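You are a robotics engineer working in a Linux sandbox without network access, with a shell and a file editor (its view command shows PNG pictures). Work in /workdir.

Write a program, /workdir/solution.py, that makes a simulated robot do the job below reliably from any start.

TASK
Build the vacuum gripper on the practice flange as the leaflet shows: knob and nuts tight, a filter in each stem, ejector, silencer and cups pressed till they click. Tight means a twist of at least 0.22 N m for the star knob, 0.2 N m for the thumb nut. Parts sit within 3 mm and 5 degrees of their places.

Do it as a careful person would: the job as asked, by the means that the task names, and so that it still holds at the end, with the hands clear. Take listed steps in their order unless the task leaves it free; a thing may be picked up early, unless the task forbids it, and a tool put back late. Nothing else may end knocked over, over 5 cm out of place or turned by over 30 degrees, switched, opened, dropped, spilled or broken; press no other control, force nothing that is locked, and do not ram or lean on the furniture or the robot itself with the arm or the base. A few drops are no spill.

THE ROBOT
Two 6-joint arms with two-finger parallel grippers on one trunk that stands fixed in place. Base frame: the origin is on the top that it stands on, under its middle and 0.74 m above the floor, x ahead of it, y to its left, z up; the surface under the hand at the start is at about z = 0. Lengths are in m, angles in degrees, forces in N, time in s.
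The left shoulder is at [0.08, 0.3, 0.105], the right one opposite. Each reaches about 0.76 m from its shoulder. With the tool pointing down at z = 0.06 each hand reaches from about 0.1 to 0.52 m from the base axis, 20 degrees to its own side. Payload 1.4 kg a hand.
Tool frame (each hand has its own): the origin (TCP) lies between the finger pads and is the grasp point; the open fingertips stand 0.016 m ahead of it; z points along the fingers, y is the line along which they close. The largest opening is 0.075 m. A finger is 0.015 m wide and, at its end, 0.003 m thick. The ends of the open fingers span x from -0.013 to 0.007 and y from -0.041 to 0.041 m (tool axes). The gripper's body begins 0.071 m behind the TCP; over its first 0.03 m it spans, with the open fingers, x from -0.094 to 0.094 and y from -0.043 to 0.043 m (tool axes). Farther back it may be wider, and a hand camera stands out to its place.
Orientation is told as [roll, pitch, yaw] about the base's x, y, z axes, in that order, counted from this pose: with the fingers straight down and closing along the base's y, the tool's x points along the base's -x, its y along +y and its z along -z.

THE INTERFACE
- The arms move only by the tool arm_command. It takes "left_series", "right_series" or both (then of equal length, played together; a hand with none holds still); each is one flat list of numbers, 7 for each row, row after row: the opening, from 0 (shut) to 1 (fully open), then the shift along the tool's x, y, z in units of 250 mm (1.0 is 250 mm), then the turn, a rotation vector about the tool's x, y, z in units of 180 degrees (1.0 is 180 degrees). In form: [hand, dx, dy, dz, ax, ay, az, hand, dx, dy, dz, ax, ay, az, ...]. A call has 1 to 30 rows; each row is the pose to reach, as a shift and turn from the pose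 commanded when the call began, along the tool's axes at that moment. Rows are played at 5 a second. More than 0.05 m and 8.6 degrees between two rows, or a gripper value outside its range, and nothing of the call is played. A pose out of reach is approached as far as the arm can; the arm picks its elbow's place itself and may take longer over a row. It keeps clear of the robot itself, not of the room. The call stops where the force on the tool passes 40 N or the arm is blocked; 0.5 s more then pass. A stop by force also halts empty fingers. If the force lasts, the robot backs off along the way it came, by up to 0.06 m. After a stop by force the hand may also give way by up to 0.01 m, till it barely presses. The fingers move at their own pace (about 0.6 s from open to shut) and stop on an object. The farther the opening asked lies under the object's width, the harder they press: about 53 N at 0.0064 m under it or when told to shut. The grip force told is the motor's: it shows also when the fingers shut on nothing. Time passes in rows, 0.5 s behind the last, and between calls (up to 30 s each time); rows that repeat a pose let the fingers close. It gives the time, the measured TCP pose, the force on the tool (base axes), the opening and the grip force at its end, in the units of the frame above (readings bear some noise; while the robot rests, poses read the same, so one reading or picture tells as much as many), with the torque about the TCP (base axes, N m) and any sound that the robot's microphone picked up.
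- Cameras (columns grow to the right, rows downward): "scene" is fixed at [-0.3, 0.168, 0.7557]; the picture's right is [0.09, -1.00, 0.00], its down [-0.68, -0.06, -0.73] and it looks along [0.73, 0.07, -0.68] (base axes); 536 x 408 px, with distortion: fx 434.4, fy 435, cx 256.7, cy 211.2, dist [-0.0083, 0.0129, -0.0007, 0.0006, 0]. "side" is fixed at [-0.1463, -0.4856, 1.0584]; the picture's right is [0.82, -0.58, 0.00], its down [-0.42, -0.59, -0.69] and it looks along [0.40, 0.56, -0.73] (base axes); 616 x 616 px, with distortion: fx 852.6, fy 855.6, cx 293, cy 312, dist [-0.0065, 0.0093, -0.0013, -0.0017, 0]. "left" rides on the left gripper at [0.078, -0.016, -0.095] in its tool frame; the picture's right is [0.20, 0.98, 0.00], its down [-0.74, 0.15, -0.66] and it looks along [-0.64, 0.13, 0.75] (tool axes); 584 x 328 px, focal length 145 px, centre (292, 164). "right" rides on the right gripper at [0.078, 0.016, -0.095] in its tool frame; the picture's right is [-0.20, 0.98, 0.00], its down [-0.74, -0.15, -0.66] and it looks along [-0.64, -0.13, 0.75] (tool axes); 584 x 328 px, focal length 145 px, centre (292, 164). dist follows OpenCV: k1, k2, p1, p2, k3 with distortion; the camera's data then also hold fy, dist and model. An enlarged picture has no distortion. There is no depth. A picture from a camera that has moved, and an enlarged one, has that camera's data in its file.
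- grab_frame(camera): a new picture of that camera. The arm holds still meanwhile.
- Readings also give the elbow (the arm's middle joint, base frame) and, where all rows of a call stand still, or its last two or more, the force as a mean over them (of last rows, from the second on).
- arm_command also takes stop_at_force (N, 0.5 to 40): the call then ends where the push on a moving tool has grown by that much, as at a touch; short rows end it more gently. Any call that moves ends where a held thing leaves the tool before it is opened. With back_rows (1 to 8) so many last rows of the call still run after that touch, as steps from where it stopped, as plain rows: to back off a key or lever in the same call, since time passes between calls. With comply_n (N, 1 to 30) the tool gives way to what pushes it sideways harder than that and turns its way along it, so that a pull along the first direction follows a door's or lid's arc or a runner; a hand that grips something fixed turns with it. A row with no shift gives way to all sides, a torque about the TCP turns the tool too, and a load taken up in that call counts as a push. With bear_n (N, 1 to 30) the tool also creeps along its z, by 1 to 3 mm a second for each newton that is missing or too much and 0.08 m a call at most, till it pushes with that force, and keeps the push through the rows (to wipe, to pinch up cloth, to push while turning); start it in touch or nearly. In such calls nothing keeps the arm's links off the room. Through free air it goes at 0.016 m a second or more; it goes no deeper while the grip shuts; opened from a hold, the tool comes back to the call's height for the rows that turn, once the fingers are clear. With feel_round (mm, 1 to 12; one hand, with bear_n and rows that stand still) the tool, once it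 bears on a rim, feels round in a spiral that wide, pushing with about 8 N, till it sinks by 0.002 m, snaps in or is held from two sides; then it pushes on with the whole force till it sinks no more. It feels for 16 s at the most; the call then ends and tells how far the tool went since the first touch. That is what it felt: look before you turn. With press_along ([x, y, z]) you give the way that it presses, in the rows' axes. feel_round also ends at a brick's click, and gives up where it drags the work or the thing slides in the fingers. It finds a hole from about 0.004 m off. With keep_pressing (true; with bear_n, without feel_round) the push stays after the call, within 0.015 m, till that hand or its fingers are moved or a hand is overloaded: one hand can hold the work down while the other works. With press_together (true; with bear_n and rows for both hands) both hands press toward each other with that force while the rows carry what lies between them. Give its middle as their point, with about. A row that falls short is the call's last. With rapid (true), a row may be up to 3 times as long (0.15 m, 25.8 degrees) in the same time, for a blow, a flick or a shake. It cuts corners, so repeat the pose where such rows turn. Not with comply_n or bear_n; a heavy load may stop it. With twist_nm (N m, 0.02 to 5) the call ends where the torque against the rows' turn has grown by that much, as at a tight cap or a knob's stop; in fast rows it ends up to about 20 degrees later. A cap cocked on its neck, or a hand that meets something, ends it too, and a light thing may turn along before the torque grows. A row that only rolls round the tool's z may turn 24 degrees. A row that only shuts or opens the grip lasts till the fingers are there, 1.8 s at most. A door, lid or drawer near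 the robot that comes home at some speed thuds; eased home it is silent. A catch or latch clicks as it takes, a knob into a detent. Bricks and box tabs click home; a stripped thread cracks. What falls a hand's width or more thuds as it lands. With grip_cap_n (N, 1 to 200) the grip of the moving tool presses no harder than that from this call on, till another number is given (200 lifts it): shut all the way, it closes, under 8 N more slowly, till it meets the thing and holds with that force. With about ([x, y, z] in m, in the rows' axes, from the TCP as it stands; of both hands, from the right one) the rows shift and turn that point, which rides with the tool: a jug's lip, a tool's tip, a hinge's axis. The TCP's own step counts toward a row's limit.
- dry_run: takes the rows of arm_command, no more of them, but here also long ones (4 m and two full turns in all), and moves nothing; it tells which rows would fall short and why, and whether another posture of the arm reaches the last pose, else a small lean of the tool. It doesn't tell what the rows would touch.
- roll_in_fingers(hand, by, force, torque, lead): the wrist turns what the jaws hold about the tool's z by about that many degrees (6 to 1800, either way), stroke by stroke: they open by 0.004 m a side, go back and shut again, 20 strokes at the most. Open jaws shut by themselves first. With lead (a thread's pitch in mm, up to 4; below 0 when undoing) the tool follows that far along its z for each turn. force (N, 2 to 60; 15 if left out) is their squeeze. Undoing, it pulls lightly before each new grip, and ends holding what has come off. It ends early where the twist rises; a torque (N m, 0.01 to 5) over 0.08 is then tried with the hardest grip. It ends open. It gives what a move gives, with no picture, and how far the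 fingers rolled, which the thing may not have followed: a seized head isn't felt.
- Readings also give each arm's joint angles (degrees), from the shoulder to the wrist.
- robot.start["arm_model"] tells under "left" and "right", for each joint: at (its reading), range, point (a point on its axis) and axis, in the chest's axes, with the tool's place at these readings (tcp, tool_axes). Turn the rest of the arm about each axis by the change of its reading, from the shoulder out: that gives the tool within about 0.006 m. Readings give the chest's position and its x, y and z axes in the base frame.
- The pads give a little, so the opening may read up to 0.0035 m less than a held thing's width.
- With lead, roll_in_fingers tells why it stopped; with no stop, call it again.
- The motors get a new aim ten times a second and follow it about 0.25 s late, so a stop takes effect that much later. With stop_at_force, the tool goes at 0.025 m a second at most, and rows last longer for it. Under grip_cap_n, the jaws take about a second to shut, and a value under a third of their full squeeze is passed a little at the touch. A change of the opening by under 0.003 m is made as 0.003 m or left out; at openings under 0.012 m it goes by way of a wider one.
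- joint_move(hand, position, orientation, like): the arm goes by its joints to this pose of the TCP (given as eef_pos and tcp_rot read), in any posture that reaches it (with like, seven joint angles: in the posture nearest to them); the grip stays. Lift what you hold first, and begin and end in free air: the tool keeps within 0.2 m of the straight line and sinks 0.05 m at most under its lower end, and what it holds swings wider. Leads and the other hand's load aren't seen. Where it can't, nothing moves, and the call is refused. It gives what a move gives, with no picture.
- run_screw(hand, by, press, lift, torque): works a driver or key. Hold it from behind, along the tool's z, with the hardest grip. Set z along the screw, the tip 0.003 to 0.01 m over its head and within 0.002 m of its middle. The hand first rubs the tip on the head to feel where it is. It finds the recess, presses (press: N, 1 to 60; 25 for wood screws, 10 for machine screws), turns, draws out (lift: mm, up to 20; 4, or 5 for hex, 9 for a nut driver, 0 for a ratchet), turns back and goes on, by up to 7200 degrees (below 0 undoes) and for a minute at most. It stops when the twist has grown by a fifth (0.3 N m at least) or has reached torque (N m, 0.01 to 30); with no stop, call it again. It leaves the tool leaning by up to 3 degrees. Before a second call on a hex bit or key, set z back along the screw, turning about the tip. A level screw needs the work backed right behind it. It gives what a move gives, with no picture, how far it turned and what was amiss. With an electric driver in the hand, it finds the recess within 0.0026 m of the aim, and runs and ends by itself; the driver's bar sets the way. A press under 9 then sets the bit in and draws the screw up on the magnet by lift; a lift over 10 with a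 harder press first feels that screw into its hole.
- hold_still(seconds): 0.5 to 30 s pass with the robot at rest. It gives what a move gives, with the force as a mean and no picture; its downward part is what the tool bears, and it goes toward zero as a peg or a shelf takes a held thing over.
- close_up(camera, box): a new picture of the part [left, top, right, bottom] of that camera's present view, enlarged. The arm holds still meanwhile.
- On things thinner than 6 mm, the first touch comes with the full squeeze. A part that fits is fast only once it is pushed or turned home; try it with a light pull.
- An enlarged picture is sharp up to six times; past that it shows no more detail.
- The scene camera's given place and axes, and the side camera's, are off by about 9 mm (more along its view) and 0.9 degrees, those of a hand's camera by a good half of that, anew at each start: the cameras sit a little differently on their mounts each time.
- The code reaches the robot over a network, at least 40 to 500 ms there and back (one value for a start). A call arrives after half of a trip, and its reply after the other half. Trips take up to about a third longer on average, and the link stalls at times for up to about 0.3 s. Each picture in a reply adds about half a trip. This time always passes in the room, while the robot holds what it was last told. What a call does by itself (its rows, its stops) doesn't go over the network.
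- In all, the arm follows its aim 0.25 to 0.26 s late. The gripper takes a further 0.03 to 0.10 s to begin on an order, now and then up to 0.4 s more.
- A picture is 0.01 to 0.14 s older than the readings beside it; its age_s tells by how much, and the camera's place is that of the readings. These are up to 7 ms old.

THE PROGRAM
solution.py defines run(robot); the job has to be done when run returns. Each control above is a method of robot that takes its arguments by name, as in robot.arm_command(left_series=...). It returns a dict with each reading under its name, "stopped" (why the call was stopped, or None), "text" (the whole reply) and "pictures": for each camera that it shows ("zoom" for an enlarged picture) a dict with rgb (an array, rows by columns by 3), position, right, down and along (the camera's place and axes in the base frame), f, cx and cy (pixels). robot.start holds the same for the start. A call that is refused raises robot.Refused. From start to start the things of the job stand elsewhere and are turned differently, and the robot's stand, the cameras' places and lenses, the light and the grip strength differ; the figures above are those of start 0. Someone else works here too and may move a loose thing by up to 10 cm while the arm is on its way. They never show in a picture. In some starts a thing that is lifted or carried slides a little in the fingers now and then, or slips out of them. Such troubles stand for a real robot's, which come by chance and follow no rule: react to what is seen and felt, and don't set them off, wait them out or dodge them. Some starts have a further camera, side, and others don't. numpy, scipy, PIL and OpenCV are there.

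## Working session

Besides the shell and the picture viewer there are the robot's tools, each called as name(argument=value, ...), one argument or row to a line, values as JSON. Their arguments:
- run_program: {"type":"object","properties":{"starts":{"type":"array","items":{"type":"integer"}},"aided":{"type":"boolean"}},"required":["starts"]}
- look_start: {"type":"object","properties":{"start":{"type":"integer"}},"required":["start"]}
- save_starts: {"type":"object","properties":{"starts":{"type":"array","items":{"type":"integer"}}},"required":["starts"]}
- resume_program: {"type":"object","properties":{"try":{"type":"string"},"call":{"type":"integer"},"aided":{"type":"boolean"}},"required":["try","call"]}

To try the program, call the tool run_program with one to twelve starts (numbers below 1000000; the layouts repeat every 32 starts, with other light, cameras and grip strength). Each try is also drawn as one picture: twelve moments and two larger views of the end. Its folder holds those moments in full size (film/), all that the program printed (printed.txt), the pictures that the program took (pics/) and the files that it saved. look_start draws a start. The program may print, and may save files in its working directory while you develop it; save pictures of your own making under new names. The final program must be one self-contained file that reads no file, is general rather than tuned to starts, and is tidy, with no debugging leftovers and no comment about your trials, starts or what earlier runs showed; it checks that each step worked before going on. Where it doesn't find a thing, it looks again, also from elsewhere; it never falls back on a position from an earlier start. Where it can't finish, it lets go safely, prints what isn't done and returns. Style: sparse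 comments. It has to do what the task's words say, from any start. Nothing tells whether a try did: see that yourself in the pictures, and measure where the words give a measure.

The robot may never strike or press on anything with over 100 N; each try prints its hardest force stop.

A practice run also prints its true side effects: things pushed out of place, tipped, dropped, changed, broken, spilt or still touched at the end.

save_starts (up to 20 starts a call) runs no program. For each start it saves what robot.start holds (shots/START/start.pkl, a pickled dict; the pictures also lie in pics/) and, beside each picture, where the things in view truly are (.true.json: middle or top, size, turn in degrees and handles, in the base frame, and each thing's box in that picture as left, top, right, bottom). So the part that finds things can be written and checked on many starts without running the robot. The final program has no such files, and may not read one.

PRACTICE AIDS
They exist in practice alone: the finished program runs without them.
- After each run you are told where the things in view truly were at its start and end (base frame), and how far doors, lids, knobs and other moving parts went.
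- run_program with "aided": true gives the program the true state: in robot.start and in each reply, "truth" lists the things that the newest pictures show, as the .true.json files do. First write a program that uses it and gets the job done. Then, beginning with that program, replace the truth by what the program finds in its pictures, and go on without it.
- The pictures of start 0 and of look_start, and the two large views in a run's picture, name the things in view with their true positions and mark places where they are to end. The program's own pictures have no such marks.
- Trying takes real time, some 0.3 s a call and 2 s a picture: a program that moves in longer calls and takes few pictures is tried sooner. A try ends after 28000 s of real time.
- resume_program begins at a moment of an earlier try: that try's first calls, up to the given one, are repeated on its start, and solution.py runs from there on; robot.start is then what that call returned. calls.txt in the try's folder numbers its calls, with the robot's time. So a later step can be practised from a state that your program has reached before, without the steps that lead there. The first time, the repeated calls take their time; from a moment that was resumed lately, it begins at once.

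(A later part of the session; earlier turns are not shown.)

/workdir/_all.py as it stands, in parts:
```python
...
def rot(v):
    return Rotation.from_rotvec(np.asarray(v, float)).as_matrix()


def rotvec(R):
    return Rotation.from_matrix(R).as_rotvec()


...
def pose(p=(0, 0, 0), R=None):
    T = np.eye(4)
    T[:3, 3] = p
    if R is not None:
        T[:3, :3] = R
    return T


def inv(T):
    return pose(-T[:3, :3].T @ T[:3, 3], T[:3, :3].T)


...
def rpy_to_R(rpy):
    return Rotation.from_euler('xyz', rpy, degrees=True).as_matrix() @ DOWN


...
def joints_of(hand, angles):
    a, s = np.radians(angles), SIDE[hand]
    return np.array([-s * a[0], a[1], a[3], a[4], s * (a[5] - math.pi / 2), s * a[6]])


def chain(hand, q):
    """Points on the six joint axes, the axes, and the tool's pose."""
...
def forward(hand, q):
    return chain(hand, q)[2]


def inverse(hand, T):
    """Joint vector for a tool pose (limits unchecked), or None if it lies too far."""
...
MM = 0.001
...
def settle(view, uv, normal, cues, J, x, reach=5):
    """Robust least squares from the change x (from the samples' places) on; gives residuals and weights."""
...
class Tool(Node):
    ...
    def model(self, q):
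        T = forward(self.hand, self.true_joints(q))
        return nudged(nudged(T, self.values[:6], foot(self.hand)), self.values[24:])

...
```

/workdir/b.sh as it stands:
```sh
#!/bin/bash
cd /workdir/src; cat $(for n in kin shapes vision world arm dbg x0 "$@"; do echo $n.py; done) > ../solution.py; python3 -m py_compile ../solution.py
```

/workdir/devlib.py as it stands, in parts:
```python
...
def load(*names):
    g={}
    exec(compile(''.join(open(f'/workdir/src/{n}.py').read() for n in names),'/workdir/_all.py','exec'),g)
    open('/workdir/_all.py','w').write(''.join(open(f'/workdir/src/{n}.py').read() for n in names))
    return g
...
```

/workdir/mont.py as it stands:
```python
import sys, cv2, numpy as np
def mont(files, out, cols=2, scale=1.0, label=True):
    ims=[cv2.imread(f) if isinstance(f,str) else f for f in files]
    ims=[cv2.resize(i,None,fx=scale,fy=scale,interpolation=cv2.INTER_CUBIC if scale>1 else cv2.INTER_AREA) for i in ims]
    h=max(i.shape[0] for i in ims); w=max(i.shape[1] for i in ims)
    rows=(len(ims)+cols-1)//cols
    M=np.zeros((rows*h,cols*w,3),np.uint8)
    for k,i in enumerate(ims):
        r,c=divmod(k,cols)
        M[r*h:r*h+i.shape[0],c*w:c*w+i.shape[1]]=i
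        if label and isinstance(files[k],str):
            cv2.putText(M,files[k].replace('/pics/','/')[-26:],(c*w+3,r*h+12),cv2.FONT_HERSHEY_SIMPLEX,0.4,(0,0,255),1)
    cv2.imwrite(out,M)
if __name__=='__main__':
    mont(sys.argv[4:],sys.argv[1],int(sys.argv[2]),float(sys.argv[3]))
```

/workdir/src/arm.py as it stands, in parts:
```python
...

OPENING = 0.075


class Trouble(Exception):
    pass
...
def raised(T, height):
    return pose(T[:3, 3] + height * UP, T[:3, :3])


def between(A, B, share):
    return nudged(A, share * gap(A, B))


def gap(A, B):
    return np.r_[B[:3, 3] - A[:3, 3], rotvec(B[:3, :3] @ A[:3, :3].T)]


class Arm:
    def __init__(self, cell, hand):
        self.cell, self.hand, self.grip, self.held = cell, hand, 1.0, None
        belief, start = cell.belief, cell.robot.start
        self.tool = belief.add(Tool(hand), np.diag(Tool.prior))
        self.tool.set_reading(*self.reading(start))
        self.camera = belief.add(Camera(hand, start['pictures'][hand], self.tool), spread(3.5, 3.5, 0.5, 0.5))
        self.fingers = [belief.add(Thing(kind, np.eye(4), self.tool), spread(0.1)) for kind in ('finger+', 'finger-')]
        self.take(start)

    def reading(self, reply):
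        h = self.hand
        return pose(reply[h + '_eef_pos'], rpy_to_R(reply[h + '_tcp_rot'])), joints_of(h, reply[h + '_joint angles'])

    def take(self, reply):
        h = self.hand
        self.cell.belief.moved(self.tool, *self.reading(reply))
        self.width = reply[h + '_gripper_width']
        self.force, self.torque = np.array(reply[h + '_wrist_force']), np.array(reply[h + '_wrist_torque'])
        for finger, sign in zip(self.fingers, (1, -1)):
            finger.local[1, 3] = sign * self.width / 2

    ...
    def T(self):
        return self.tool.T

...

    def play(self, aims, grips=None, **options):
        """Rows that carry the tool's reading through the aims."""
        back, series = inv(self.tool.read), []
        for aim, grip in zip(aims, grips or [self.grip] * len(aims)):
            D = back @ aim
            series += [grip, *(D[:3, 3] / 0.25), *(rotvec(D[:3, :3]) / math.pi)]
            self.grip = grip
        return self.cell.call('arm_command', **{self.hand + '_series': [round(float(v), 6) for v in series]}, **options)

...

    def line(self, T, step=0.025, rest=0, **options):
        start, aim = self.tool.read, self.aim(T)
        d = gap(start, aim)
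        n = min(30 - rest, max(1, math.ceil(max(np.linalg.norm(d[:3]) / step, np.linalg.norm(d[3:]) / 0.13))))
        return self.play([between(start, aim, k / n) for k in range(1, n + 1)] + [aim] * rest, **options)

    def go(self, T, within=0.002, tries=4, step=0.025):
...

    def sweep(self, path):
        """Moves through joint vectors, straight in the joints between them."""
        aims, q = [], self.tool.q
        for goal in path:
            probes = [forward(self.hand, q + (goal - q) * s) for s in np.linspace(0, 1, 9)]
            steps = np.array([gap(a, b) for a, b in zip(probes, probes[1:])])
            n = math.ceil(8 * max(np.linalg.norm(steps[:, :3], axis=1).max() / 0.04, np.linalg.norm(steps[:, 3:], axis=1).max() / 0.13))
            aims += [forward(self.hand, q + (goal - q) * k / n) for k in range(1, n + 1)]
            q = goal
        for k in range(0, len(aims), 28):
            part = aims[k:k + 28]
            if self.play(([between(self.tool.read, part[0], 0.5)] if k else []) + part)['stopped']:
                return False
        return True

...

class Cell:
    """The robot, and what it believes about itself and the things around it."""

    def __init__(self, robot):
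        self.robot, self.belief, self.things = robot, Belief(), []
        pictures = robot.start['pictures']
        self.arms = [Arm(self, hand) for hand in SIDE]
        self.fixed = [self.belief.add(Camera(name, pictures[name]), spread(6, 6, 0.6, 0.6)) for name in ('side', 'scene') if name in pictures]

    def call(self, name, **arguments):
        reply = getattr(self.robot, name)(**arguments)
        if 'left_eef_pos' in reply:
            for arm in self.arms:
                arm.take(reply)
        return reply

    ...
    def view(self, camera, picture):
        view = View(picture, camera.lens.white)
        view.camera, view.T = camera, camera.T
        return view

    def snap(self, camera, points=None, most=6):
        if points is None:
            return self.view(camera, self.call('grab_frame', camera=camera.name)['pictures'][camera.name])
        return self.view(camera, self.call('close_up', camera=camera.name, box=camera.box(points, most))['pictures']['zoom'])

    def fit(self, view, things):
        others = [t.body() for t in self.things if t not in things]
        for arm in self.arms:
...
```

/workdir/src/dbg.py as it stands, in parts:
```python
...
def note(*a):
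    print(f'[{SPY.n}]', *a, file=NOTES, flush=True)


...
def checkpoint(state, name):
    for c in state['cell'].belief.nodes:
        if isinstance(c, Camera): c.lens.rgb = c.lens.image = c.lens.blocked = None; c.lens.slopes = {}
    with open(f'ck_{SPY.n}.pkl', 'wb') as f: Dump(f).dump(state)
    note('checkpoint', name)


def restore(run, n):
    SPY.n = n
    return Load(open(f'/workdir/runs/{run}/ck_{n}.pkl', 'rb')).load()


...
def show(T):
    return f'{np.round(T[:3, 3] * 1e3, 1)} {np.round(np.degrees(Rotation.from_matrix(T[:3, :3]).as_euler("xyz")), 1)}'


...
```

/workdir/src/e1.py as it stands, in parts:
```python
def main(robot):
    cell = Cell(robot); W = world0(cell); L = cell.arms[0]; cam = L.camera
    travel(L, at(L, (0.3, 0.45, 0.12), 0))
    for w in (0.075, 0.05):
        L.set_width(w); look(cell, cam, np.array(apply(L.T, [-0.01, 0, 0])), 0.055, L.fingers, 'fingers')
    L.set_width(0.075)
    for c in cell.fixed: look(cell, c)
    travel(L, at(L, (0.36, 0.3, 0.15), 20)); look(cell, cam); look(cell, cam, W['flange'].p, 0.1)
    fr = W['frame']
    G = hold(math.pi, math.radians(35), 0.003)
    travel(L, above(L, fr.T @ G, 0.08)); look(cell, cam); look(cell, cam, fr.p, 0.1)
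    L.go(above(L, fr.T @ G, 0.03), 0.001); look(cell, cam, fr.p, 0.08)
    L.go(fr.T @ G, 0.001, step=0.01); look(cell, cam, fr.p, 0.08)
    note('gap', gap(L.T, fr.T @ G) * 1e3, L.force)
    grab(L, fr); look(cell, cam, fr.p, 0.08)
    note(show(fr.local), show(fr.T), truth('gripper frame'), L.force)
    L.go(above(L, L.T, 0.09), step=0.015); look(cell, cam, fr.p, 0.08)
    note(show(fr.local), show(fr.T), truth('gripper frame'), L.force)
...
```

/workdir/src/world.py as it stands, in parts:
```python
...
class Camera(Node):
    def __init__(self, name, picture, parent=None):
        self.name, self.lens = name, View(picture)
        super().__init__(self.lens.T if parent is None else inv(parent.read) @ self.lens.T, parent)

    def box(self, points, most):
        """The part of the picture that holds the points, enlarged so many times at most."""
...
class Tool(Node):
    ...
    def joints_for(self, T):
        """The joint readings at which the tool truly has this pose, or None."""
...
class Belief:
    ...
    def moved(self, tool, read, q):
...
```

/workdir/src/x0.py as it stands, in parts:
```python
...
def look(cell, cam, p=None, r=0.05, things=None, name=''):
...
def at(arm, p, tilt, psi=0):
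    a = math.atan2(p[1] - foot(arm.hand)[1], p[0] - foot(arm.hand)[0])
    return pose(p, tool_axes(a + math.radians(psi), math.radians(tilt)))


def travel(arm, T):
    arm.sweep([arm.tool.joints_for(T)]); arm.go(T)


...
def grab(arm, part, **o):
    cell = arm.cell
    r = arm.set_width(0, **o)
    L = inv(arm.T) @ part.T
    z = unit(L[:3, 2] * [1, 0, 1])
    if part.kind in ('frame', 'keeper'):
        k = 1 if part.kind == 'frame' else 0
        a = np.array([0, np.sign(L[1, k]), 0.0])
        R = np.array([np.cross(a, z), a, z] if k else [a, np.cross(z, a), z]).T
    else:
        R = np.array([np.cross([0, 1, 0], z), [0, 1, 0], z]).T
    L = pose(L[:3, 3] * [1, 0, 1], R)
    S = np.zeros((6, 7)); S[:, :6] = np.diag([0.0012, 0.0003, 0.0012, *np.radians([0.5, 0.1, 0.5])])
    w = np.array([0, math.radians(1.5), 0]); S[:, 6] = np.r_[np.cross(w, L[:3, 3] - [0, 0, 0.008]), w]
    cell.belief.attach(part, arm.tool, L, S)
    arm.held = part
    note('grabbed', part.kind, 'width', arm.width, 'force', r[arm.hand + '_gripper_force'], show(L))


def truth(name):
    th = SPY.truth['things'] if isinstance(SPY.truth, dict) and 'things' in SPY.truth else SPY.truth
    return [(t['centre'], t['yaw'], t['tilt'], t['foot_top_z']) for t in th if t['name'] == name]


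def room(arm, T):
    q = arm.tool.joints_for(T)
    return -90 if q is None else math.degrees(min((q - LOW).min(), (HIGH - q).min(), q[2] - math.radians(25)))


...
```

run_program(
  starts=[0],
)

```text
start 0: the program ran to its end; ended at 273 s after 150 calls; force stops 0; side effects: none; picture: runs/014_start0/film.png
truly, at the start (base frame, m): gripper frame middle [0.612, 0.511, 0.02], turned -167.0 degrees; cup stem middle [0.458, 0.109, 0.029], turned -120.0 degrees; filter middle [0.414, 0.134, 0.016], turned -120.0 degrees; cup stem middle [0.434, 0.067, 0.029], turned -120.0 degrees; filter middle [0.39, 0.092, 0.016], turned -120.0 degrees; cup stem middle [0.41, 0.026, 0.029], turned -120.0 degrees; filter middle [0.367, 0.05, 0.016], turned -120.0 degrees; cup stem middle [0.386, -0.016, 0.029], turned -120.0 degrees; filter middle [0.343, 0.009, 0.016], turned -120.0 degrees; keeper plate middle [0.754, 0.437, 0.016], turned -47.0 degrees; keeper plate middle [0.803, 0.384, 0.016], turned -47.0 degrees; star knob middle [0.214, 0.264, 0.008], turned -124.0 degrees; suction cup middle [0.334, 0.231, 0.018], turned -146.0 degrees; suction cup middle [0.301, 0.128, 0.018], turned -155.0 degrees; suction cup middle [0.226, 0.064, 0.018], turned -155.0 degrees; suction cup middle [0.169, -0.046, 0.018], turned -143.0 degrees
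truly, at the end (base frame, m): gripper frame middle [0.612, 0.511, 0.02], turned -167.0 degrees; cup stem middle [0.458, 0.109, 0.029], turned -120.0 degrees; filter middle [0.414, 0.134, 0.016], turned -120.0 degrees; cup stem middle [0.434, 0.067, 0.029], turned -120.0 degrees; filter middle [0.39, 0.092, 0.016], turned -120.0 degrees; cup stem middle [0.41, 0.026, 0.029], turned -120.0 degrees; filter middle [0.367, 0.05, 0.016], turned -120.0 degrees; cup stem middle [0.386, -0.016, 0.029], turned -120.0 degrees; filter middle [0.343, 0.009, 0.016], turned -120.0 degrees; keeper plate middle [0.754, 0.437, 0.016], turned -47.0 degrees; keeper plate middle [0.803, 0.384, 0.016], turned -47.0 degrees; star knob middle [0.214, 0.264, 0.008], turned -124.0 degrees; suction cup middle [0.334, 0.231, 0.018], turned -146.0 degrees; suction cup middle [0.301, 0.128, 0.018], turned -155.0 degrees; suction cup middle [0.226, 0.064, 0.018], turned -155.0 degrees; suction cup middle [0.169, -0.046, 0.018], turned -143.0 degrees
calls 150 real 116
```

```bash
cd /workdir; d=$(ls -d runs/* | tail -1); cut -c1-260 $d/notes.txt
```

```text
[17] plain [1, 1, 1, 1] mean [0.82 1.26 2.04] sd [0.79 1.03 1.96 0.8  1.03 1.98 0.19 0.32 0.26 0.21 0.08 0.19]
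[31] alt6 [1, 1, -1, 1] mean [-0.86  0.14  0.36] sd [0.48 0.72 0.74 0.48 0.72 0.74 0.11 0.12 0.17 0.19 0.05 0.12]
[45] slow [1, 1, -1, 1] mean [-0.24  0.01  0.24] sd [0.54 1.31 0.52 0.65 0.99 0.56 0.15 0.12 0.2  0.13 0.08 0.15]
[59] alt10 [1, 1, -1, 1] mean [-0.84 -0.4   0.47] sd [0.57 0.6  0.44 0.55 0.56 0.42 0.08 0.07 0.07 0.13 0.05 0.09]
[73] alt10 [0.7, 0.7, -1.2, 1] mean [-0.39  0.75  0.3 ] sd [0.41 0.45 0.72 0.38 0.49 0.72 0.1  0.12 0.24 0.19 0.1  0.12]
[89] plain [1, 1, 1, 1] mean [ 1.28 -0.62 -0.03] sd [0.99 0.87 1.89 1.01 0.61 1.86 0.07 0.38 0.48 0.33 0.06 0.16]
[103] alt6 [1, 1, -1, 1] mean [-0.22 -0.04 -2.46] sd [1.13 0.76 0.91 1.05 0.69 0.86 0.08 0.22 0.29 0.23 0.1  0.09]
[117] slow [1, 1, -1, 1] mean [-0.83  0.85 -0.81] sd [0.6  0.88 1.28 0.55 0.48 1.32 0.07 0.22 0.27 0.22 0.13 0.06]
[131] alt10 [1, 1, -1, 1] mean [ 1.01 -0.12 -1.53] sd [0.55 0.64 1.07 0.51 0.54 1.   0.07 0.18 0.19 0.13 0.08 0.11]
[145] alt10 [0.7, 0.7, -1.2, 1] mean [0.2  0.78 0.23] sd [0.41 0.73 1.41 0.46 0.51 1.32 0.07 0.11 0.13 0.17 0.08 0.11]
[150] 0.6 [16.26 52.98 33.7  51.32  0.    0.  ] [16.  52.5 34.8 50.5  0.   0. ] [133.7 129.8 130.1 130.1 130.1] [-2.1 -0.8 -0.9]
```

```bash
cd /workdir; cat >> src/x0.py <<'E'


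def down(arm):
    return [round(float(v), 4) for v in -arm.T[2, :3]]


def feel(arm, bear, width, rows=3, **o):
    if width: o['feel_round'] = width
    r = arm.play([arm.tool.read] * rows, bear_n=bear, press_along=down(arm), **o)
    note('feel', r['clock'], r['stopped'], arm.force, [l for l in r['text'].split('\n') if not l.startswith(('left', 'right', 'chest', 'clock'))])
    return r
E
cat > src/e4.py <<'E'


def main(robot):
    W = restore('009_start0', 70); cell = W['cell']; L = cell.arms[0]; cam = L.camera; fr = W['frame']
    rel = lambda: show(inv(W['flange'].T) @ fr.T)
    feel(L, 10, 4); note(rel())
    look(cell, cam, fr.p, 0.09)
    for c in cell.fixed: look(cell, c, fr.p, 0.12, [fr, W['flange']])
    note(rel(), truth('gripper frame'))
    feel(L, 10, 0, 15); note(rel())
    look(cell, cam, fr.p, 0.09)
    for c in cell.fixed: look(cell, c, fr.p, 0.12, [fr, W['flange']])
    note(rel(), truth('gripper frame'))
    checkpoint(W, 'felt')
E
./b.sh e4; cat > last.sh <<'E'
#!/bin/bash
cd /workdir; d=$(ls -d runs/* | tail -1); echo $d; grep -v "${1:-zzzz}" $d/notes.txt | cut -c1-${2:-300}
E
chmod +x last.sh
```

```text
(no output)
```

resume_program(
  try="009_start0",
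  call=70,
  aided=true,
)

```text
start 0: the program ran to its end; ended at 80 s after 8 calls; force stops 0; side effects: vg frame is still touched; picture: runs/015_start0/film.png
truly, at the start (base frame, m): gripper frame middle [0.612, 0.511, 0.02], turned -167.0 degrees; cup stem middle [0.458, 0.109, 0.029], turned -120.0 degrees; filter middle [0.414, 0.134, 0.016], turned -120.0 degrees; cup stem middle [0.434, 0.067, 0.029], turned -120.0 degrees; filter middle [0.39, 0.092, 0.016], turned -120.0 degrees; cup stem middle [0.41, 0.026, 0.029], turned -120.0 degrees; filter middle [0.367, 0.05, 0.016], turned -120.0 degrees; cup stem middle [0.386, -0.016, 0.029], turned -120.0 degrees; filter middle [0.343, 0.009, 0.016], turned -120.0 degrees; keeper plate middle [0.754, 0.437, 0.016], turned -47.0 degrees; keeper plate middle [0.803, 0.384, 0.016], turned -47.0 degrees; star knob middle [0.214, 0.264, 0.008], turned -124.0 degrees; suction cup middle [0.334, 0.231, 0.018], turned -146.0 degrees; suction cup middle [0.301, 0.128, 0.018], turned -155.0 degrees; suction cup middle [0.226, 0.064, 0.018], turned -155.0 degrees; suction cup middle [0.169, -0.046, 0.018], turned -143.0 degrees
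truly, at the end (base frame, m): gripper frame middle [0.453, 0.261, 0.092], turned -135.0 degrees; cup stem middle [0.458, 0.109, 0.029], turned -120.0 degrees; filter middle [0.414, 0.134, 0.016], turned -120.0 degrees; cup stem middle [0.434, 0.067, 0.029], turned -120.0 degrees; filter middle [0.39, 0.092, 0.016], turned -120.0 degrees; cup stem middle [0.41, 0.026, 0.029], turned -120.0 degrees; filter middle [0.367, 0.05, 0.016], turned -120.0 degrees; cup stem middle [0.386, -0.016, 0.029], turned -120.0 degrees; filter middle [0.343, 0.009, 0.016], turned -120.0 degrees; keeper plate middle [0.754, 0.437, 0.016], turned -47.0 degrees; keeper plate middle [0.803, 0.384, 0.016], turned -47.0 degrees; star knob middle [0.214, 0.264, 0.008], turned -124.0 degrees; suction cup middle [0.334, 0.231, 0.018], turned -146.0 degrees; suction cup middle [0.301, 0.128, 0.018], turned -155.0 degrees; suction cup middle [0.226, 0.064, 0.018], turned -155.0 degrees; suction cup middle [0.169, -0.046, 0.018], turned -143.0 degrees
calls 78 real 25
```

```bash
cd /workdir; ./last.sh zzz 600
```

```text
runs/015_start0
[71] feel 74.4 None [-0.8 -0.8  5.5] ['the left tool went since the first touch: [0.0, 0.0002, 0.0002]', 'stops so far: 1']
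[71] [-3.8  1.8 71.9] [ 4.   2.9 -0.6]
[72] look  left [('frame', 0.85, 478), ('flange', 0.79, 14)] x2 0.4
[73] look  side [('frame', 0.85, 470), ('flange', 0.8, 242)] x2 4.9
[74] look  scene [('frame', 0.57, 484), ('flange', 0.56, 206)] x2 1.9
[74] [-3.   1.8 71.4] [ 3.8  2.9 -0.6] [([0.453, 0.261, 0.092], -136.0, 4, [0.063, 0.122])]
[75] feel 79.1 None [-1.5 -0.8  7.1] ['stops so far: 1']
[75] [-3.   1.9 71.3] [ 4.   2.9 -0.2]
[76] look  left [('frame', 0.88, 480), ('flange', 0.86, 14)] x2 0.3
[77] look  side [('frame', 0.84, 464), ('flange', 0.79, 252)] x2 2.9
[78] look  scene [('frame', 0.57, 489), ('flange', 0.56, 208)] x2 0.8
[78] [-3.2  1.8 71.3] [ 4.   2.9 -0.2] [([0.453, 0.261, 0.092], -135.0, 5, [0.063, 0.122])]
[78] checkpoint felt
```

```bash
cd /workdir; python3 - <<'E'
s=open('src/arm.py').read()
s=s.replace('''    def sweep(self, path):''','''    def settle(self, T, size=1.0, then=None, **options):
        """Goes to a near pose with a fading shake, which leaves the joints in the middle of their friction."""
        q = self.tool.joints_for(T)
        if q is None:
            raise Trouble('a pose lies out of reach')
        return self.play([forward(self.hand, q + size * a * SHAKE) for a in FADE] + (then or []), **options)

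    def sweep(self, path):''')
s=s.replace('''OPENING = 0.075
''','''OPENING = 0.075
SHAKE = np.radians([0.8, 0.8, -1.0, 1.0, 0.5, 0.5])
FADE = [1.1, -1.0, 0.9, -0.8, 0.7, -0.6, 0.5, -0.35, 0.2, 0, 0]
''')
s=s.replace('''    def snap(self, camera, points=None, most=6):
        if points is None:
            return self.view(camera, self.call('grab_frame', camera=camera.name)['pictures'][camera.name])
        return self.view(camera, self.call('close_up', camera=camera.name, box=camera.box(points, most))['pictures']['zoom'])
''','''    def snap(self, camera, points=None, most=6):
        if points is None:
            view = self.view(camera, self.call('grab_frame', camera=camera.name)['pictures'][camera.name])
        else:
            view = self.view(camera, self.call('close_up', camera=camera.name, box=camera.box(points, most))['pictures']['zoom'])
        return view
''')
s=s.replace('''        view.camera, view.T = camera, camera.T
''','''        if camera.parent:
            self.belief.moved(camera.parent, view.T @ inv(camera.mount), camera.parent.q)
        view.camera, view.T = camera, camera.T
''')
s=s.replace("for k in range(1, n + 1)] + [aim] * rest","for k in range(1, n + 1)] + [aim] * rest").replace("def line(self, T, step=0.025, rest=0,","def line(self, T, step=0.02, rest=2,")
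open('src/arm.py','w').write(s)
s=open('src/world.py').read()
s=s.replace('''        super().__init__(self.lens.T if parent is None else inv(parent.read) @ self.lens.T, parent)
''','''        self.mount = self.lens.T if parent is None else inv(parent.read) @ self.lens.T
        super().__init__(self.mount, parent)
''')
open('src/world.py','w').write(s)
E
cat > src/e4.py <<'E'


def main(robot):
    W = restore('009_start0', 70); cell = W['cell']; L = cell.arms[0]; cam = L.camera; fr = W['frame']
    rel = lambda: show(inv(W['flange'].T) @ fr.T)
    seat = lambda h, x=0, y=0: W['flange'].T @ pose([x * MM, y * MM, 0.040 + h]) @ inv(fr.local)
    L.line(seat(0.045)); note(rel(), L.force)
    for x, y in [(0, 0), (1.5, 0), (0, 1.5), (-1.5, 0), (0, -1.5), (1.5, 1.5), (-1.5, 1.5), (-1.5, -1.5), (1.5, -1.5), (0, 0)]:
        for _ in range(3):
            L.settle(seat(0.039, x, y)); d = gap(L.T, seat(0.039, x, y))
            if np.linalg.norm(d[:2]) < 0.0006 and abs(d[2]) < 0.002: break
        a = rel(); s = L.tool.read
        L.play([raised(s, -0.003 * k) for k in (1, 2, 3, 4, 4, 4)])
        note(x, y, a, '->', rel(), L.force)
        s = L.tool.read
        L.play([raised(s, 0.004 * k) for k in (1, 2, 3, 3, 3)])
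E
./b.sh e4
```

```text
(no output)
```

resume_program(
  try="009_start0",
  call=70,
)

```text
start 0: the program ran to its end; ended at 170 s after 48 calls; force stops 0; side effects: vg frame is still touched; picture: runs/016_start0/film.png
truly, at the start (base frame, m): gripper frame middle [0.612, 0.511, 0.02], turned -167.0 degrees; cup stem middle [0.458, 0.109, 0.029], turned -120.0 degrees; filter middle [0.414, 0.134, 0.016], turned -120.0 degrees; cup stem middle [0.434, 0.067, 0.029], turned -120.0 degrees; filter middle [0.39, 0.092, 0.016], turned -120.0 degrees; cup stem middle [0.41, 0.026, 0.029], turned -120.0 degrees; filter middle [0.367, 0.05, 0.016], turned -120.0 degrees; cup stem middle [0.386, -0.016, 0.029], turned -120.0 degrees; filter middle [0.343, 0.009, 0.016], turned -120.0 degrees; keeper plate middle [0.754, 0.437, 0.016], turned -47.0 degrees; keeper plate middle [0.803, 0.384, 0.016], turned -47.0 degrees; star knob middle [0.214, 0.264, 0.008], turned -124.0 degrees; suction cup middle [0.334, 0.231, 0.018], turned -146.0 degrees; suction cup middle [0.301, 0.128, 0.018], turned -155.0 degrees; suction cup middle [0.226, 0.064, 0.018], turned -155.0 degrees; suction cup middle [0.169, -0.046, 0.018], turned -143.0 degrees
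truly, at the end (base frame, m): gripper frame middle [0.452, 0.262, 0.1], turned -135.0 degrees; cup stem middle [0.458, 0.109, 0.029], turned -120.0 degrees; filter middle [0.414, 0.134, 0.016], turned -120.0 degrees; cup stem middle [0.434, 0.067, 0.029], turned -120.0 degrees; filter middle [0.39, 0.092, 0.016], turned -120.0 degrees; cup stem middle [0.41, 0.026, 0.029], turned -120.0 degrees; filter middle [0.367, 0.05, 0.016], turned -120.0 degrees; cup stem middle [0.386, -0.016, 0.029], turned -120.0 degrees; filter middle [0.343, 0.009, 0.016], turned -120.0 degrees; keeper plate middle [0.754, 0.437, 0.016], turned -47.0 degrees; keeper plate middle [0.803, 0.384, 0.016], turned -47.0 degrees; star knob middle [0.214, 0.264, 0.008], turned -124.0 degrees; suction cup middle [0.334, 0.231, 0.018], turned -146.0 degrees; suction cup middle [0.301, 0.128, 0.018], turned -155.0 degrees; suction cup middle [0.226, 0.064, 0.018], turned -155.0 degrees; suction cup middle [0.169, -0.046, 0.018], turned -143.0 degrees
calls 118 real 84
```

```bash
cd /workdir; ./last.sh zzz 600
```

```text
runs/016_start0
[71] [ 3.6 -0.5 71.7] [-0.4 -1.  -0.5] [-2.2  1.4 -1.8]
[75] 0 0 [ 0.   0.6 76.9] [-0.1 -0.1  0. ] -> [-1.1  0.4 71.6] [-0.   0.2  0.1] [-0.2 -0.9  0.1]
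[80] 1.5 0 [ 1.3 -0.7 79.2] [-0.2  0.   0.1] -> [ 0.7  0.3 70.6] [0.1 0.1 0.1] [ 0.2 -0.2 -2.4]
[85] 0 1.5 [ 1.2  0.9 79.9] [-0.  0. -0.] -> [ 0.2  1.3 71.3] [ 0.4  0.3 -0.1] [-0.2 -0.6 -1.9]
[89] -1.5 0 [-1.5  0.1 80.5] [ 0.  -0.1  0.1] -> [-2.6  1.9 72.5] [0.4 0.1 0.1] [ 0.3 -0.2 -2.2]
[93] 0 -1.5 [-0.1 -2.  79.4] [-0.1  0.2 -0. ] -> [-1.3 -1.  72.4] [ 0.4  0.5 -0.1] [-0.1 -0.7  0. ]
[98] 1.5 1.5 [ 1.1  1.6 79.6] [ 0.1 -0.   0.2] -> [ 1.2  1.9 71.7] [0.2 0.1 0.1] [-0.7 -0.7 -0.1]
[103] -1.5 1.5 [-2.5  2.  79.2] [0.1 0.1 0.1] -> [-2.9  2.8 72.1] [0.5 0.5 0.1] [0.8 0.1 1. ]
[108] -1.5 -1.5 [-0.5 -2.  80.3] [-0.  -0.2 -0. ] -> [-2.5 -1.  72.3] [0.5 0.1 0. ] [-0.8 -0.1 -1.2]
[112] 1.5 -1.5 [ 1.6 -1.7 79.8] [0. 0. 0.] -> [ 1.   0.1 69.9] [ 0.4  0.3 -0. ] [ 0.7 -0.3 -2.2]
[117] 0 0 [-0.3 -1.4 78.9] [-0.1  0.   0. ] -> [-1.3  0.  71.9] [0.2 0.3 0.1] [-0.2  0.3 -0.8]
```

```bash
cd /workdir; cat > src/e4.py <<'E'


def main(robot):
    W = restore('009_start0', 70); cell = W['cell']; L = cell.arms[0]; cam = L.camera; fr = W['frame']
    rel = lambda: show(inv(W['flange'].T) @ fr.T)
    seat = lambda h, x=0, y=0: W['flange'].T @ pose([x * MM, y * MM, 0.040 + h]) @ inv(fr.local)
    L.line(seat(0.05)); note(rel(), L.force)
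    for x, y in [(1.5, -1), (2.5, -1), (1.5, -2), (2.5, -2), (3.5, -1), (2.5, 0), (1.5, 0), (0.5, -1), (0.5, -2), (1.5, -3), (2.5, -3), (3.5, -2)]:
        for _ in range(2):
            L.settle(seat(0.037, x, y)); d = gap(L.T, seat(0.037, x, y))
            if np.linalg.norm(d[:2]) < 0.0008 and abs(d[2]) < 0.002: break
        a = rel(); s = L.tool.read
        L.play([raised(s, -0.002 * k) for k in (1, 2, 3, 4, 5, 6, 7, 8, 8, 8)])
        note(x, y, a, '->', rel(), L.force)
        s = L.tool.read
        L.play([raised(s, 0.004 * k) for k in (1, 2, 3, 4, 4, 4)])
E
./b.sh e4
```

```text
(no output)
```

resume_program(
  try="009_start0",
  call=70,
)

```text
start 0: the program ran to its end; ended at 172 s after 46 calls; force stops 0; side effects: vg frame is still touched; picture: runs/017_start0/film.png
truly, at the start (base frame, m): gripper frame middle [0.612, 0.511, 0.02], turned -167.0 degrees; cup stem middle [0.458, 0.109, 0.029], turned -120.0 degrees; filter middle [0.414, 0.134, 0.016], turned -120.0 degrees; cup stem middle [0.434, 0.067, 0.029], turned -120.0 degrees; filter middle [0.39, 0.092, 0.016], turned -120.0 degrees; cup stem middle [0.41, 0.026, 0.029], turned -120.0 degrees; filter middle [0.367, 0.05, 0.016], turned -120.0 degrees; cup stem middle [0.386, -0.016, 0.029], turned -120.0 degrees; filter middle [0.343, 0.009, 0.016], turned -120.0 degrees; keeper plate middle [0.754, 0.437, 0.016], turned -47.0 degrees; keeper plate middle [0.803, 0.384, 0.016], turned -47.0 degrees; star knob middle [0.214, 0.264, 0.008], turned -124.0 degrees; suction cup middle [0.334, 0.231, 0.018], turned -146.0 degrees; suction cup middle [0.301, 0.128, 0.018], turned -155.0 degrees; suction cup middle [0.226, 0.064, 0.018], turned -155.0 degrees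; suction cup middle [0.169, -0.046, 0.018], turned -143.0 degrees
truly, at the end (base frame, m): gripper frame middle [0.448, 0.26, 0.093], turned -135.0 degrees; cup stem middle [0.458, 0.109, 0.029], turned -120.0 degrees; filter middle [0.414, 0.134, 0.016], turned -120.0 degrees; cup stem middle [0.434, 0.067, 0.029], turned -120.0 degrees; filter middle [0.39, 0.092, 0.016], turned -120.0 degrees; cup stem middle [0.41, 0.026, 0.029], turned -120.0 degrees; filter middle [0.367, 0.05, 0.016], turned -120.0 degrees; cup stem middle [0.386, -0.016, 0.029], turned -120.0 degrees; filter middle [0.343, 0.009, 0.016], turned -120.0 degrees; keeper plate middle [0.754, 0.437, 0.016], turned -47.0 degrees; keeper plate middle [0.803, 0.384, 0.016], turned -47.0 degrees; star knob middle [0.214, 0.264, 0.008], turned -124.0 degrees; suction cup middle [0.334, 0.231, 0.018], turned -146.0 degrees; suction cup middle [0.301, 0.128, 0.018], turned -155.0 degrees; suction cup middle [0.226, 0.064, 0.018], turned -155.0 degrees; suction cup middle [0.169, -0.046, 0.018], turned -143.0 degrees
calls 116 real 80
```

```bash
cd /workdir; ./last.sh zzz 600
```

```text
runs/017_start0
[71] [ 3.8 -0.8 75. ] [-0.5 -1.3 -0.4] [-0.2  0.6 -3.4]
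[73] 1.5 -1 [ 1.7 -1.1 76.3] [-0.3 -0.5  0.3] -> [ 0.7  0.8 64. ] [ 0.2 -0.1  0.3] [-1.   0.  -2.4]
[77] 2.5 -1 [ 2.6 -2.2 77.5] [ 0.1  0.  -0.2] -> [ 1.1  0.7 65.9] [ 0.5  0.4 -0.2] [ 0.7  0.3 -2.1]
[81] 1.5 -2 [ 1.3 -0.8 77.7] [-0.1 -0.1 -0.1] -> [ 0.4 -0.1 65. ] [ 0.3  0.2 -0.1] [ 0.5  0.2 -2.4]
[84] 2.5 -2 [ 1.7 -2.1 77.6] [-0.  -0.1  0. ] -> [ 0.6 -0.4 64.8] [ 0.7  0.3 -0. ] [ 0.8 -1.3 -2.8]
[88] 3.5 -1 [ 4.6 -1.5 77.6] [ 0.  -0.   0.2] -> [ 2.1  1.8 71.8] [0.8 0.6 0. ] [ 0.2 -1.   2.9]
[91] 2.5 0 [ 2.9  0.2 75.3] [-0.1 -0.2  0.1] -> [ 1.1  0.9 63.3] [0.2 0.3 0.2] [-0.3  0.6 -2.1]
[95] 1.5 0 [ 1.2 -0.  78.2] [ 0.  -0.1  0. ] -> [ 0.5  1.1 66.2] [ 0.4  0.3 -0. ] [-1.1 -0.2 -2. ]
[99] 0.5 -1 [ 0.1 -0.8 77.3] [-0.  0. -0.] -> [-0.4 -0.1 64.1] [0.2 0.1 0.1] [-0.5 -0.5 -1.5]
[103] 0.5 -2 [ 0.1 -1.3 78. ] [0.  0.1 0.1] -> [-0.3  0.  65.2] [0.6 0.4 0. ] [ 1.7 -1.3 -2.2]
[107] 1.5 -3 [ 1.6 -2.  76.1] [0.  0.1 0. ] -> [ 0.   0.4 65. ] [0.7 0.6 0. ] [-0.4 -0.6 -2. ]
[111] 2.5 -3 [ 3.1 -3.3 77.1] [-0.2 -0.1 -0.1] -> [ 0.7  0.  69.2] [ 0.9  0.7 -0. ] [ 0.8  0.3 -1.8]
[115] 3.5 -2 [ 3.  -1.3 77.6] [ 0.1  0.3 -0.2] -> [ 1.3  1.2 65.7] [0.8 0.7 0.1] [ 0.1  0.2 -2.1]
```

```bash
cd /workdir; cat > t.py <<'E'
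from devlib import *
st=pickle.load(open('shots/0/start.pkl','rb'))
def rd(r): return pose(r['left_eef_pos'],rpy_to_R(r['left_tcp_rot']))
import matplotlib; matplotlib.use('Agg'); import matplotlib.pyplot as plt
E
python3 t.py 2>&1 | tail -1; cat > t.py <<'E'
from devlib import *
st=pickle.load(open('shots/0/start.pkl','rb'))
def rd(r): return pose(r['left_eef_pos'],rpy_to_R(r['left_tcp_rot']))
def data(run,C=None,lo=0,hi=999):
    L=pickle.load(open(f'runs/{run}/log.pkl','rb')); out=[]
    if C is None: C=rd(st)
    for n,name,arg,r in L:
        if name=='arm_command':
            s=np.array(arg['left_series']).reshape(-1,7)[-1]; C=C@pose(s[1:4]*0.25,rot(s[4:]*np.pi))
            if r['stopped']: C=rd(r)
        if 'clock' not in r or not lo<=n<=hi: continue
        qc=inverse('left',C); q=inverse('left',rd(r))
        if qc is None or q is None: continue
        pts,ax,T=chain('left',q)
        F=np.array(r.get('left_mean force',r['left_wrist_force'])); M=np.array(r['left_wrist_torque'])
        tau=-(np.cross(ax,T[:3,3]-pts)@F+ax@M)
        out.append(np.r_[qc-q,tau])
    return np.array(out),C
D,_=data('010_start0',hi=96); D2,C=data('009_start0',lo=43); D3,_=data('017_start0',C); D4,_=data('016_start0',C)
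for nm,d in (('free',D),('contact',np.vstack([D2,D3,D4]))):
    for j in range(6):
        A=np.c_[d[:,j],np.ones(len(d))]; c,*_=np.linalg.lstsq(A,d[:,6+j],rcond=None)
        print(nm,j,'k %.1f off %.2f rms %.3f  range dq %.2f deg'%(c[0],c[1],np.std(A@c-d[:,6+j]),np.degrees(np.ptp(d[:,j]))))
E
python3 t.py
```

```text
ModuleNotFoundError: No module named 'matplotlib'
free 0 k 0.1 off 0.01 rms 0.107  range dq 0.63 deg
free 1 k -0.9 off -0.00 rms 0.095  range dq 1.20 deg
free 2 k 15.2 off 0.05 rms 0.158  range dq 1.36 deg
free 3 k -11.3 off 0.04 rms 0.129  range dq 1.23 deg
free 4 k -1.1 off 0.00 rms 0.050  range dq 0.65 deg
free 5 k 2.5 off 0.00 rms 0.021  range dq 0.63 deg
contact 0 k -3.0 off 0.07 rms 0.185  range dq 0.79 deg
contact 1 k 61.8 off -2.21 rms 0.461  range dq 1.16 deg
contact 2 k 40.2 off 1.22 rms 0.364  range dq 2.97 deg
contact 3 k -10.1 off 0.62 rms 0.217  range dq 2.26 deg
contact 4 k 7.6 off 0.48 rms 0.075  range dq 1.27 deg
contact 5 k 0.4 off -0.01 rms 0.039  range dq 0.80 deg
```

```bash
cd /workdir; python3 - <<'E'
s=open('src/arm.py').read()
a=s.index('    def play(self'); b=s.index('class Cell:')
s=s[:a]+'''    def joints(self, T):
        q = self.tool.joints_for(T)
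        if q is None:
            raise Trouble('a pose lies out of reach')
        return q

    def play(self, path, width=None, **options):
        """Commands a row for each joint vector (more where they lie far apart); tells why it stopped, if it did."""
        if width is not None:
            self.grip = min(1.0, width / OPENING)
        rows = []
        for q in path:
            rows += [self.aim + (q - self.aim) * s for s in shares(self.hand, self.aim + self.bias, q + self.bias)]
            self.aim = q
        for k in range(0, len(rows), 30):
            back, series = inv(self.command), []
            for q in rows[k:k + 30]:
                self.command = forward(self.hand, q + self.bias)
                D = back @ self.command
                series += [self.grip, *(D[:3, 3] / 0.25), *(rotvec(D[:3, :3]) / math.pi)]
            reply = self.cell.call('arm_command', **{self.hand + '_series': [round(float(v), 6) for v in series]}, **options)
            if reply['stopped']:
                self.resume()
                return reply['stopped']
        return None

    def resume(self):
        """The robot has taken its measured pose for the commanded one."""
        self.command, self.aim = self.tool.read, self.tool.q - self.bias

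    def line(self, T, step=0.012, ease=1.0, **options):
        """A straight move, each joint led by as much as its friction holds it back."""
        start, goal = self.tool.model(self.aim), self.joints(T)
        d = gap(start, T)
        n = max(1, math.ceil(max(np.linalg.norm(d[:3]) / step, np.linalg.norm(d[3:]) / 0.1)))
        lead = ease * FRICTION * np.tanh((goal - self.tool.q) / FRICTION)
        stopped = self.play([self.joints(between(start, T, k / n)) + lead for k in (*range(1, n + 1), n, n)], **options)
        return stopped

    def settle(self, T, within=0.0007, tries=3):
        """Goes to a near pose with a fading shake, which leaves the joints in the middle of their friction."""
        for _ in range(tries):
            q = self.joints(T)
            self.play([q + a * SHAKE for a in FADE])
            miss = 0.7 * np.clip(q - self.tool.q, -0.03, 0.03)
            self.bias, self.aim = self.bias + miss, self.aim - miss
            if np.linalg.norm(gap(self.T, T)[:3] * [1, 1, 0.5]) < within:
                break

    def sweep(self, path):
        return self.play([*path, path[-1], path[-1]])

    def set_width(self, width, **options):
        return self.play([self.aim], width, **options)


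def shares(hand, a, b):
    """Shares of the way between two joint vectors that keep each row within the robot's limits."""
    n = 8 if np.abs(a - b).max() > 0.1 else 1
    probes = [forward(hand, a + (b - a) * k / n) for k in range(n + 1)]
    steps = np.array([gap(A, B) for A, B in zip(probes, probes[1:])])
    n = max(1, math.ceil(n * max(np.linalg.norm(steps[:, :3], axis=1).max() / 0.04, np.linalg.norm(steps[:, 3:], axis=1).max() / 0.135)))
    return np.arange(1, n + 1) / n


'''+s[b:]
s=s.replace('''        self.take(start)

''','''        self.take(start)
        self.bias = np.zeros(6)
        self.resume()

''')
s=s.replace('''        return pose(reply[h + '_eef_pos'], rpy_to_R(reply[h + '_tcp_rot'])), joints_of(h, reply[h + '_joint angles'])
''','''        read, told = pose(reply[h + '_eef_pos'], rpy_to_R(reply[h + '_tcp_rot'])), joints_of(h, reply[h + '_joint angles'])
        q = inverse(h, read)
        return read, q if q is not None and np.abs(q - told).max() < 0.01 else told
''')
s=s.replace('''FADE =''','''FRICTION = np.radians([0.2, 0.35, 0.35, 0.35, 0.2, 0.2])
FADE =''')
s=s.replace("self.width = reply[h + '_gripper_width']","self.width, self.squeeze = reply[h + '_gripper_width'], reply[h + '_gripper_force']")
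open('src/arm.py','w').write(s)
s=open('src/x0.py').read()
s=s.replace("arm.sweep([arm.tool.joints_for(T)]); arm.go(T)","arm.sweep([arm.joints(T)])").replace("r = arm.set_width(0, **o)","arm.set_width(0, **o)").replace("r[arm.hand + '_gripper_force']","arm.squeeze").replace("math.radians(25)","math.radians(35)")
open('src/x0.py','w').write(s)
E
cat > src/e3.py <<'E'


def main(robot):
    cell = Cell(robot); L = cell.arms[0]
    rng = np.random.default_rng(0)
    for p, tilt, psi in (((0.43, 0.36, 0.11), 15, 0), ((0.53, 0.4, 0.11), 30, 0), ((0.45, 0.33, 0.11), 35, 50)):
        travel(L, at(L, p, tilt, psi)); L.settle(at(L, p, tilt, psi), 0, 2); note('bias', np.degrees(L.bias))
        for mode in ('plain', 'lead', 'shake', 'lead2'):
            E = []
            for k in range(5):
                T = at(L, np.array(p) + rng.uniform(-2, 2, 3) * MM, tilt, psi)
                L.settle(T, 0, 1); e0 = gap(T, L.T)[:3]
                G = raised(T, -0.008)
                if mode == 'shake':
                    L.play([L.joints(raised(T, -0.001 * i)) + 0.55 * (-1) ** i * SHAKE for i in range(1, 9)] + [L.joints(G) + a * SHAKE for a in (-0.35, 0.2, 0, 0)])
                else:
                    L.line(G, 0.002, {'plain': 0, 'lead': 1, 'lead2': 1.6}[mode])
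                E.append(np.r_[e0 * 1e3, gap(G, L.T)[:3] * 1e3, np.degrees(L.tool.q - L.joints(G))])
            E = np.array(E); note(mode, 'mean', E.mean(0), 'sd', E.std(0, ddof=1)[:6])
E
./b.sh e3
```

```text
(no output)
```

run_program(
  starts=[0],
)

```text
start 0: the program ran to its end; ended at 326 s after 129 calls; force stops 0; side effects: none; picture: runs/018_start0/film.png
truly, at the start (base frame, m): gripper frame middle [0.612, 0.511, 0.02], turned -167.0 degrees; cup stem middle [0.458, 0.109, 0.029], turned -120.0 degrees; filter middle [0.414, 0.134, 0.016], turned -120.0 degrees; cup stem middle [0.434, 0.067, 0.029], turned -120.0 degrees; filter middle [0.39, 0.092, 0.016], turned -120.0 degrees; cup stem middle [0.41, 0.026, 0.029], turned -120.0 degrees; filter middle [0.367, 0.05, 0.016], turned -120.0 degrees; cup stem middle [0.386, -0.016, 0.029], turned -120.0 degrees; filter middle [0.343, 0.009, 0.016], turned -120.0 degrees; keeper plate middle [0.754, 0.437, 0.016], turned -47.0 degrees; keeper plate middle [0.803, 0.384, 0.016], turned -47.0 degrees; star knob middle [0.214, 0.264, 0.008], turned -124.0 degrees; suction cup middle [0.334, 0.231, 0.018], turned -146.0 degrees; suction cup middle [0.301, 0.128, 0.018], turned -155.0 degrees; suction cup middle [0.226, 0.064, 0.018], turned -155.0 degrees; suction cup middle [0.169, -0.046, 0.018], turned -143.0 degrees
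truly, at the end (base frame, m): gripper frame middle [0.612, 0.511, 0.02], turned -167.0 degrees; cup stem middle [0.458, 0.109, 0.029], turned -120.0 degrees; filter middle [0.414, 0.134, 0.016], turned -120.0 degrees; cup stem middle [0.434, 0.067, 0.029], turned -120.0 degrees; filter middle [0.39, 0.092, 0.016], turned -120.0 degrees; cup stem middle [0.41, 0.026, 0.029], turned -120.0 degrees; filter middle [0.367, 0.05, 0.016], turned -120.0 degrees; cup stem middle [0.386, -0.016, 0.029], turned -120.0 degrees; filter middle [0.343, 0.009, 0.016], turned -120.0 degrees; keeper plate middle [0.754, 0.437, 0.016], turned -47.0 degrees; keeper plate middle [0.803, 0.384, 0.016], turned -47.0 degrees; star knob middle [0.214, 0.264, 0.008], turned -124.0 degrees; suction cup middle [0.334, 0.231, 0.018], turned -146.0 degrees; suction cup middle [0.301, 0.128, 0.018], turned -155.0 degrees; suction cup middle [0.226, 0.064, 0.018], turned -155.0 degrees; suction cup middle [0.169, -0.046, 0.018], turned -143.0 degrees
calls 129 real 127
```

```bash
cd /workdir; ./last.sh
```

```text
runs/018_start0
[3] bias [ 0.02  0.13 -0.34  0.07 -0.05  0.06]
[13] plain mean [ 0.36 -0.21  0.28  0.26 -0.03  1.56 -0.   -0.01 -0.33  0.28 -0.01  0.04] sd [0.53 0.87 0.49 0.4  0.4  0.95]
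[23] lead mean [-0.08  0.18  0.09 -0.06 -0.26 -0.57 -0.    0.06  0.05 -0.02 -0.08  0.  ] sd [0.44 1.14 0.36 0.41 0.43 0.8 ]
[33] shake mean [-0.02  0.07  0.11  0.34 -0.29  0.37 -0.02 -0.03 -0.03 -0.04 -0.06  0.06] sd [0.61 0.65 1.03 0.74 0.48 1.02]
[43] lead2 mean [-0.18 -0.03 -0.62 -0.42  0.13 -1.58  0.   -0.07  0.45 -0.38  0.07  0.04] sd [0.77 0.68 0.55 0.62 0.66 1.7 ]
[46] bias [-0.12 -0.08 -0.1   0.1   0.18  0.01]
[56] plain mean [-0.22 -0.22  0.08 -0.06 -0.04  1.6  -0.01 -0.04 -0.29  0.31  0.01 -0.02] sd [1.24 0.63 1.11 0.67 0.36 2.43]
[66] lead mean [ 0.31  0.21 -0.06  0.57  0.19 -0.12 -0.05  0.11 -0.12 -0.03  0.17  0.01] sd [0.47 0.95 0.76 0.99 0.84 2.38]
[76] shake mean [-0.19 -0.16  0.39 -0.17 -0.06  0.01  0.01 -0.08  0.13 -0.09 -0.07 -0.08] sd [0.48 0.74 2.13 0.6  0.6  0.82]
[86] lead2 mean [-0.05  0.08 -0.67  0.47  0.04 -0.45 -0.02  0.06  0.03 -0.15  0.02 -0.07] sd [0.39 0.55 0.61 0.67 0.16 2.32]
[89] bias [ 0.03 -0.01 -0.11 -0.12 -0.01 -0.04]
[99] plain mean [ 0.13  0.01 -0.14  0.35  0.09  1.86  0.   -0.15 -0.18  0.11  0.03 -0.02] sd [0.95 0.22 0.84 0.71 0.51 1.54]
[109] lead mean [-0.3   0.15 -0.16  0.56  0.05  0.48  0.04  0.   -0.09 -0.04 -0.07 -0.02] sd [0.72 0.81 0.74 0.56 0.16 0.63]
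[119] shake mean [ 0.16 -0.1   0.12  0.54 -0.48  0.8  -0.04  0.02 -0.2   0.11 -0.05  0.05] sd [1.28 0.3  0.92 1.02 0.52 0.9 ]
[129] lead2 mean [ 0.44 -0.25 -0.15 -0.26  0.17 -1.25  0.    0.01  0.28 -0.26  0.04 -0.04] sd [1.16 0.93 1.17 0.73 1.09 0.81]
```

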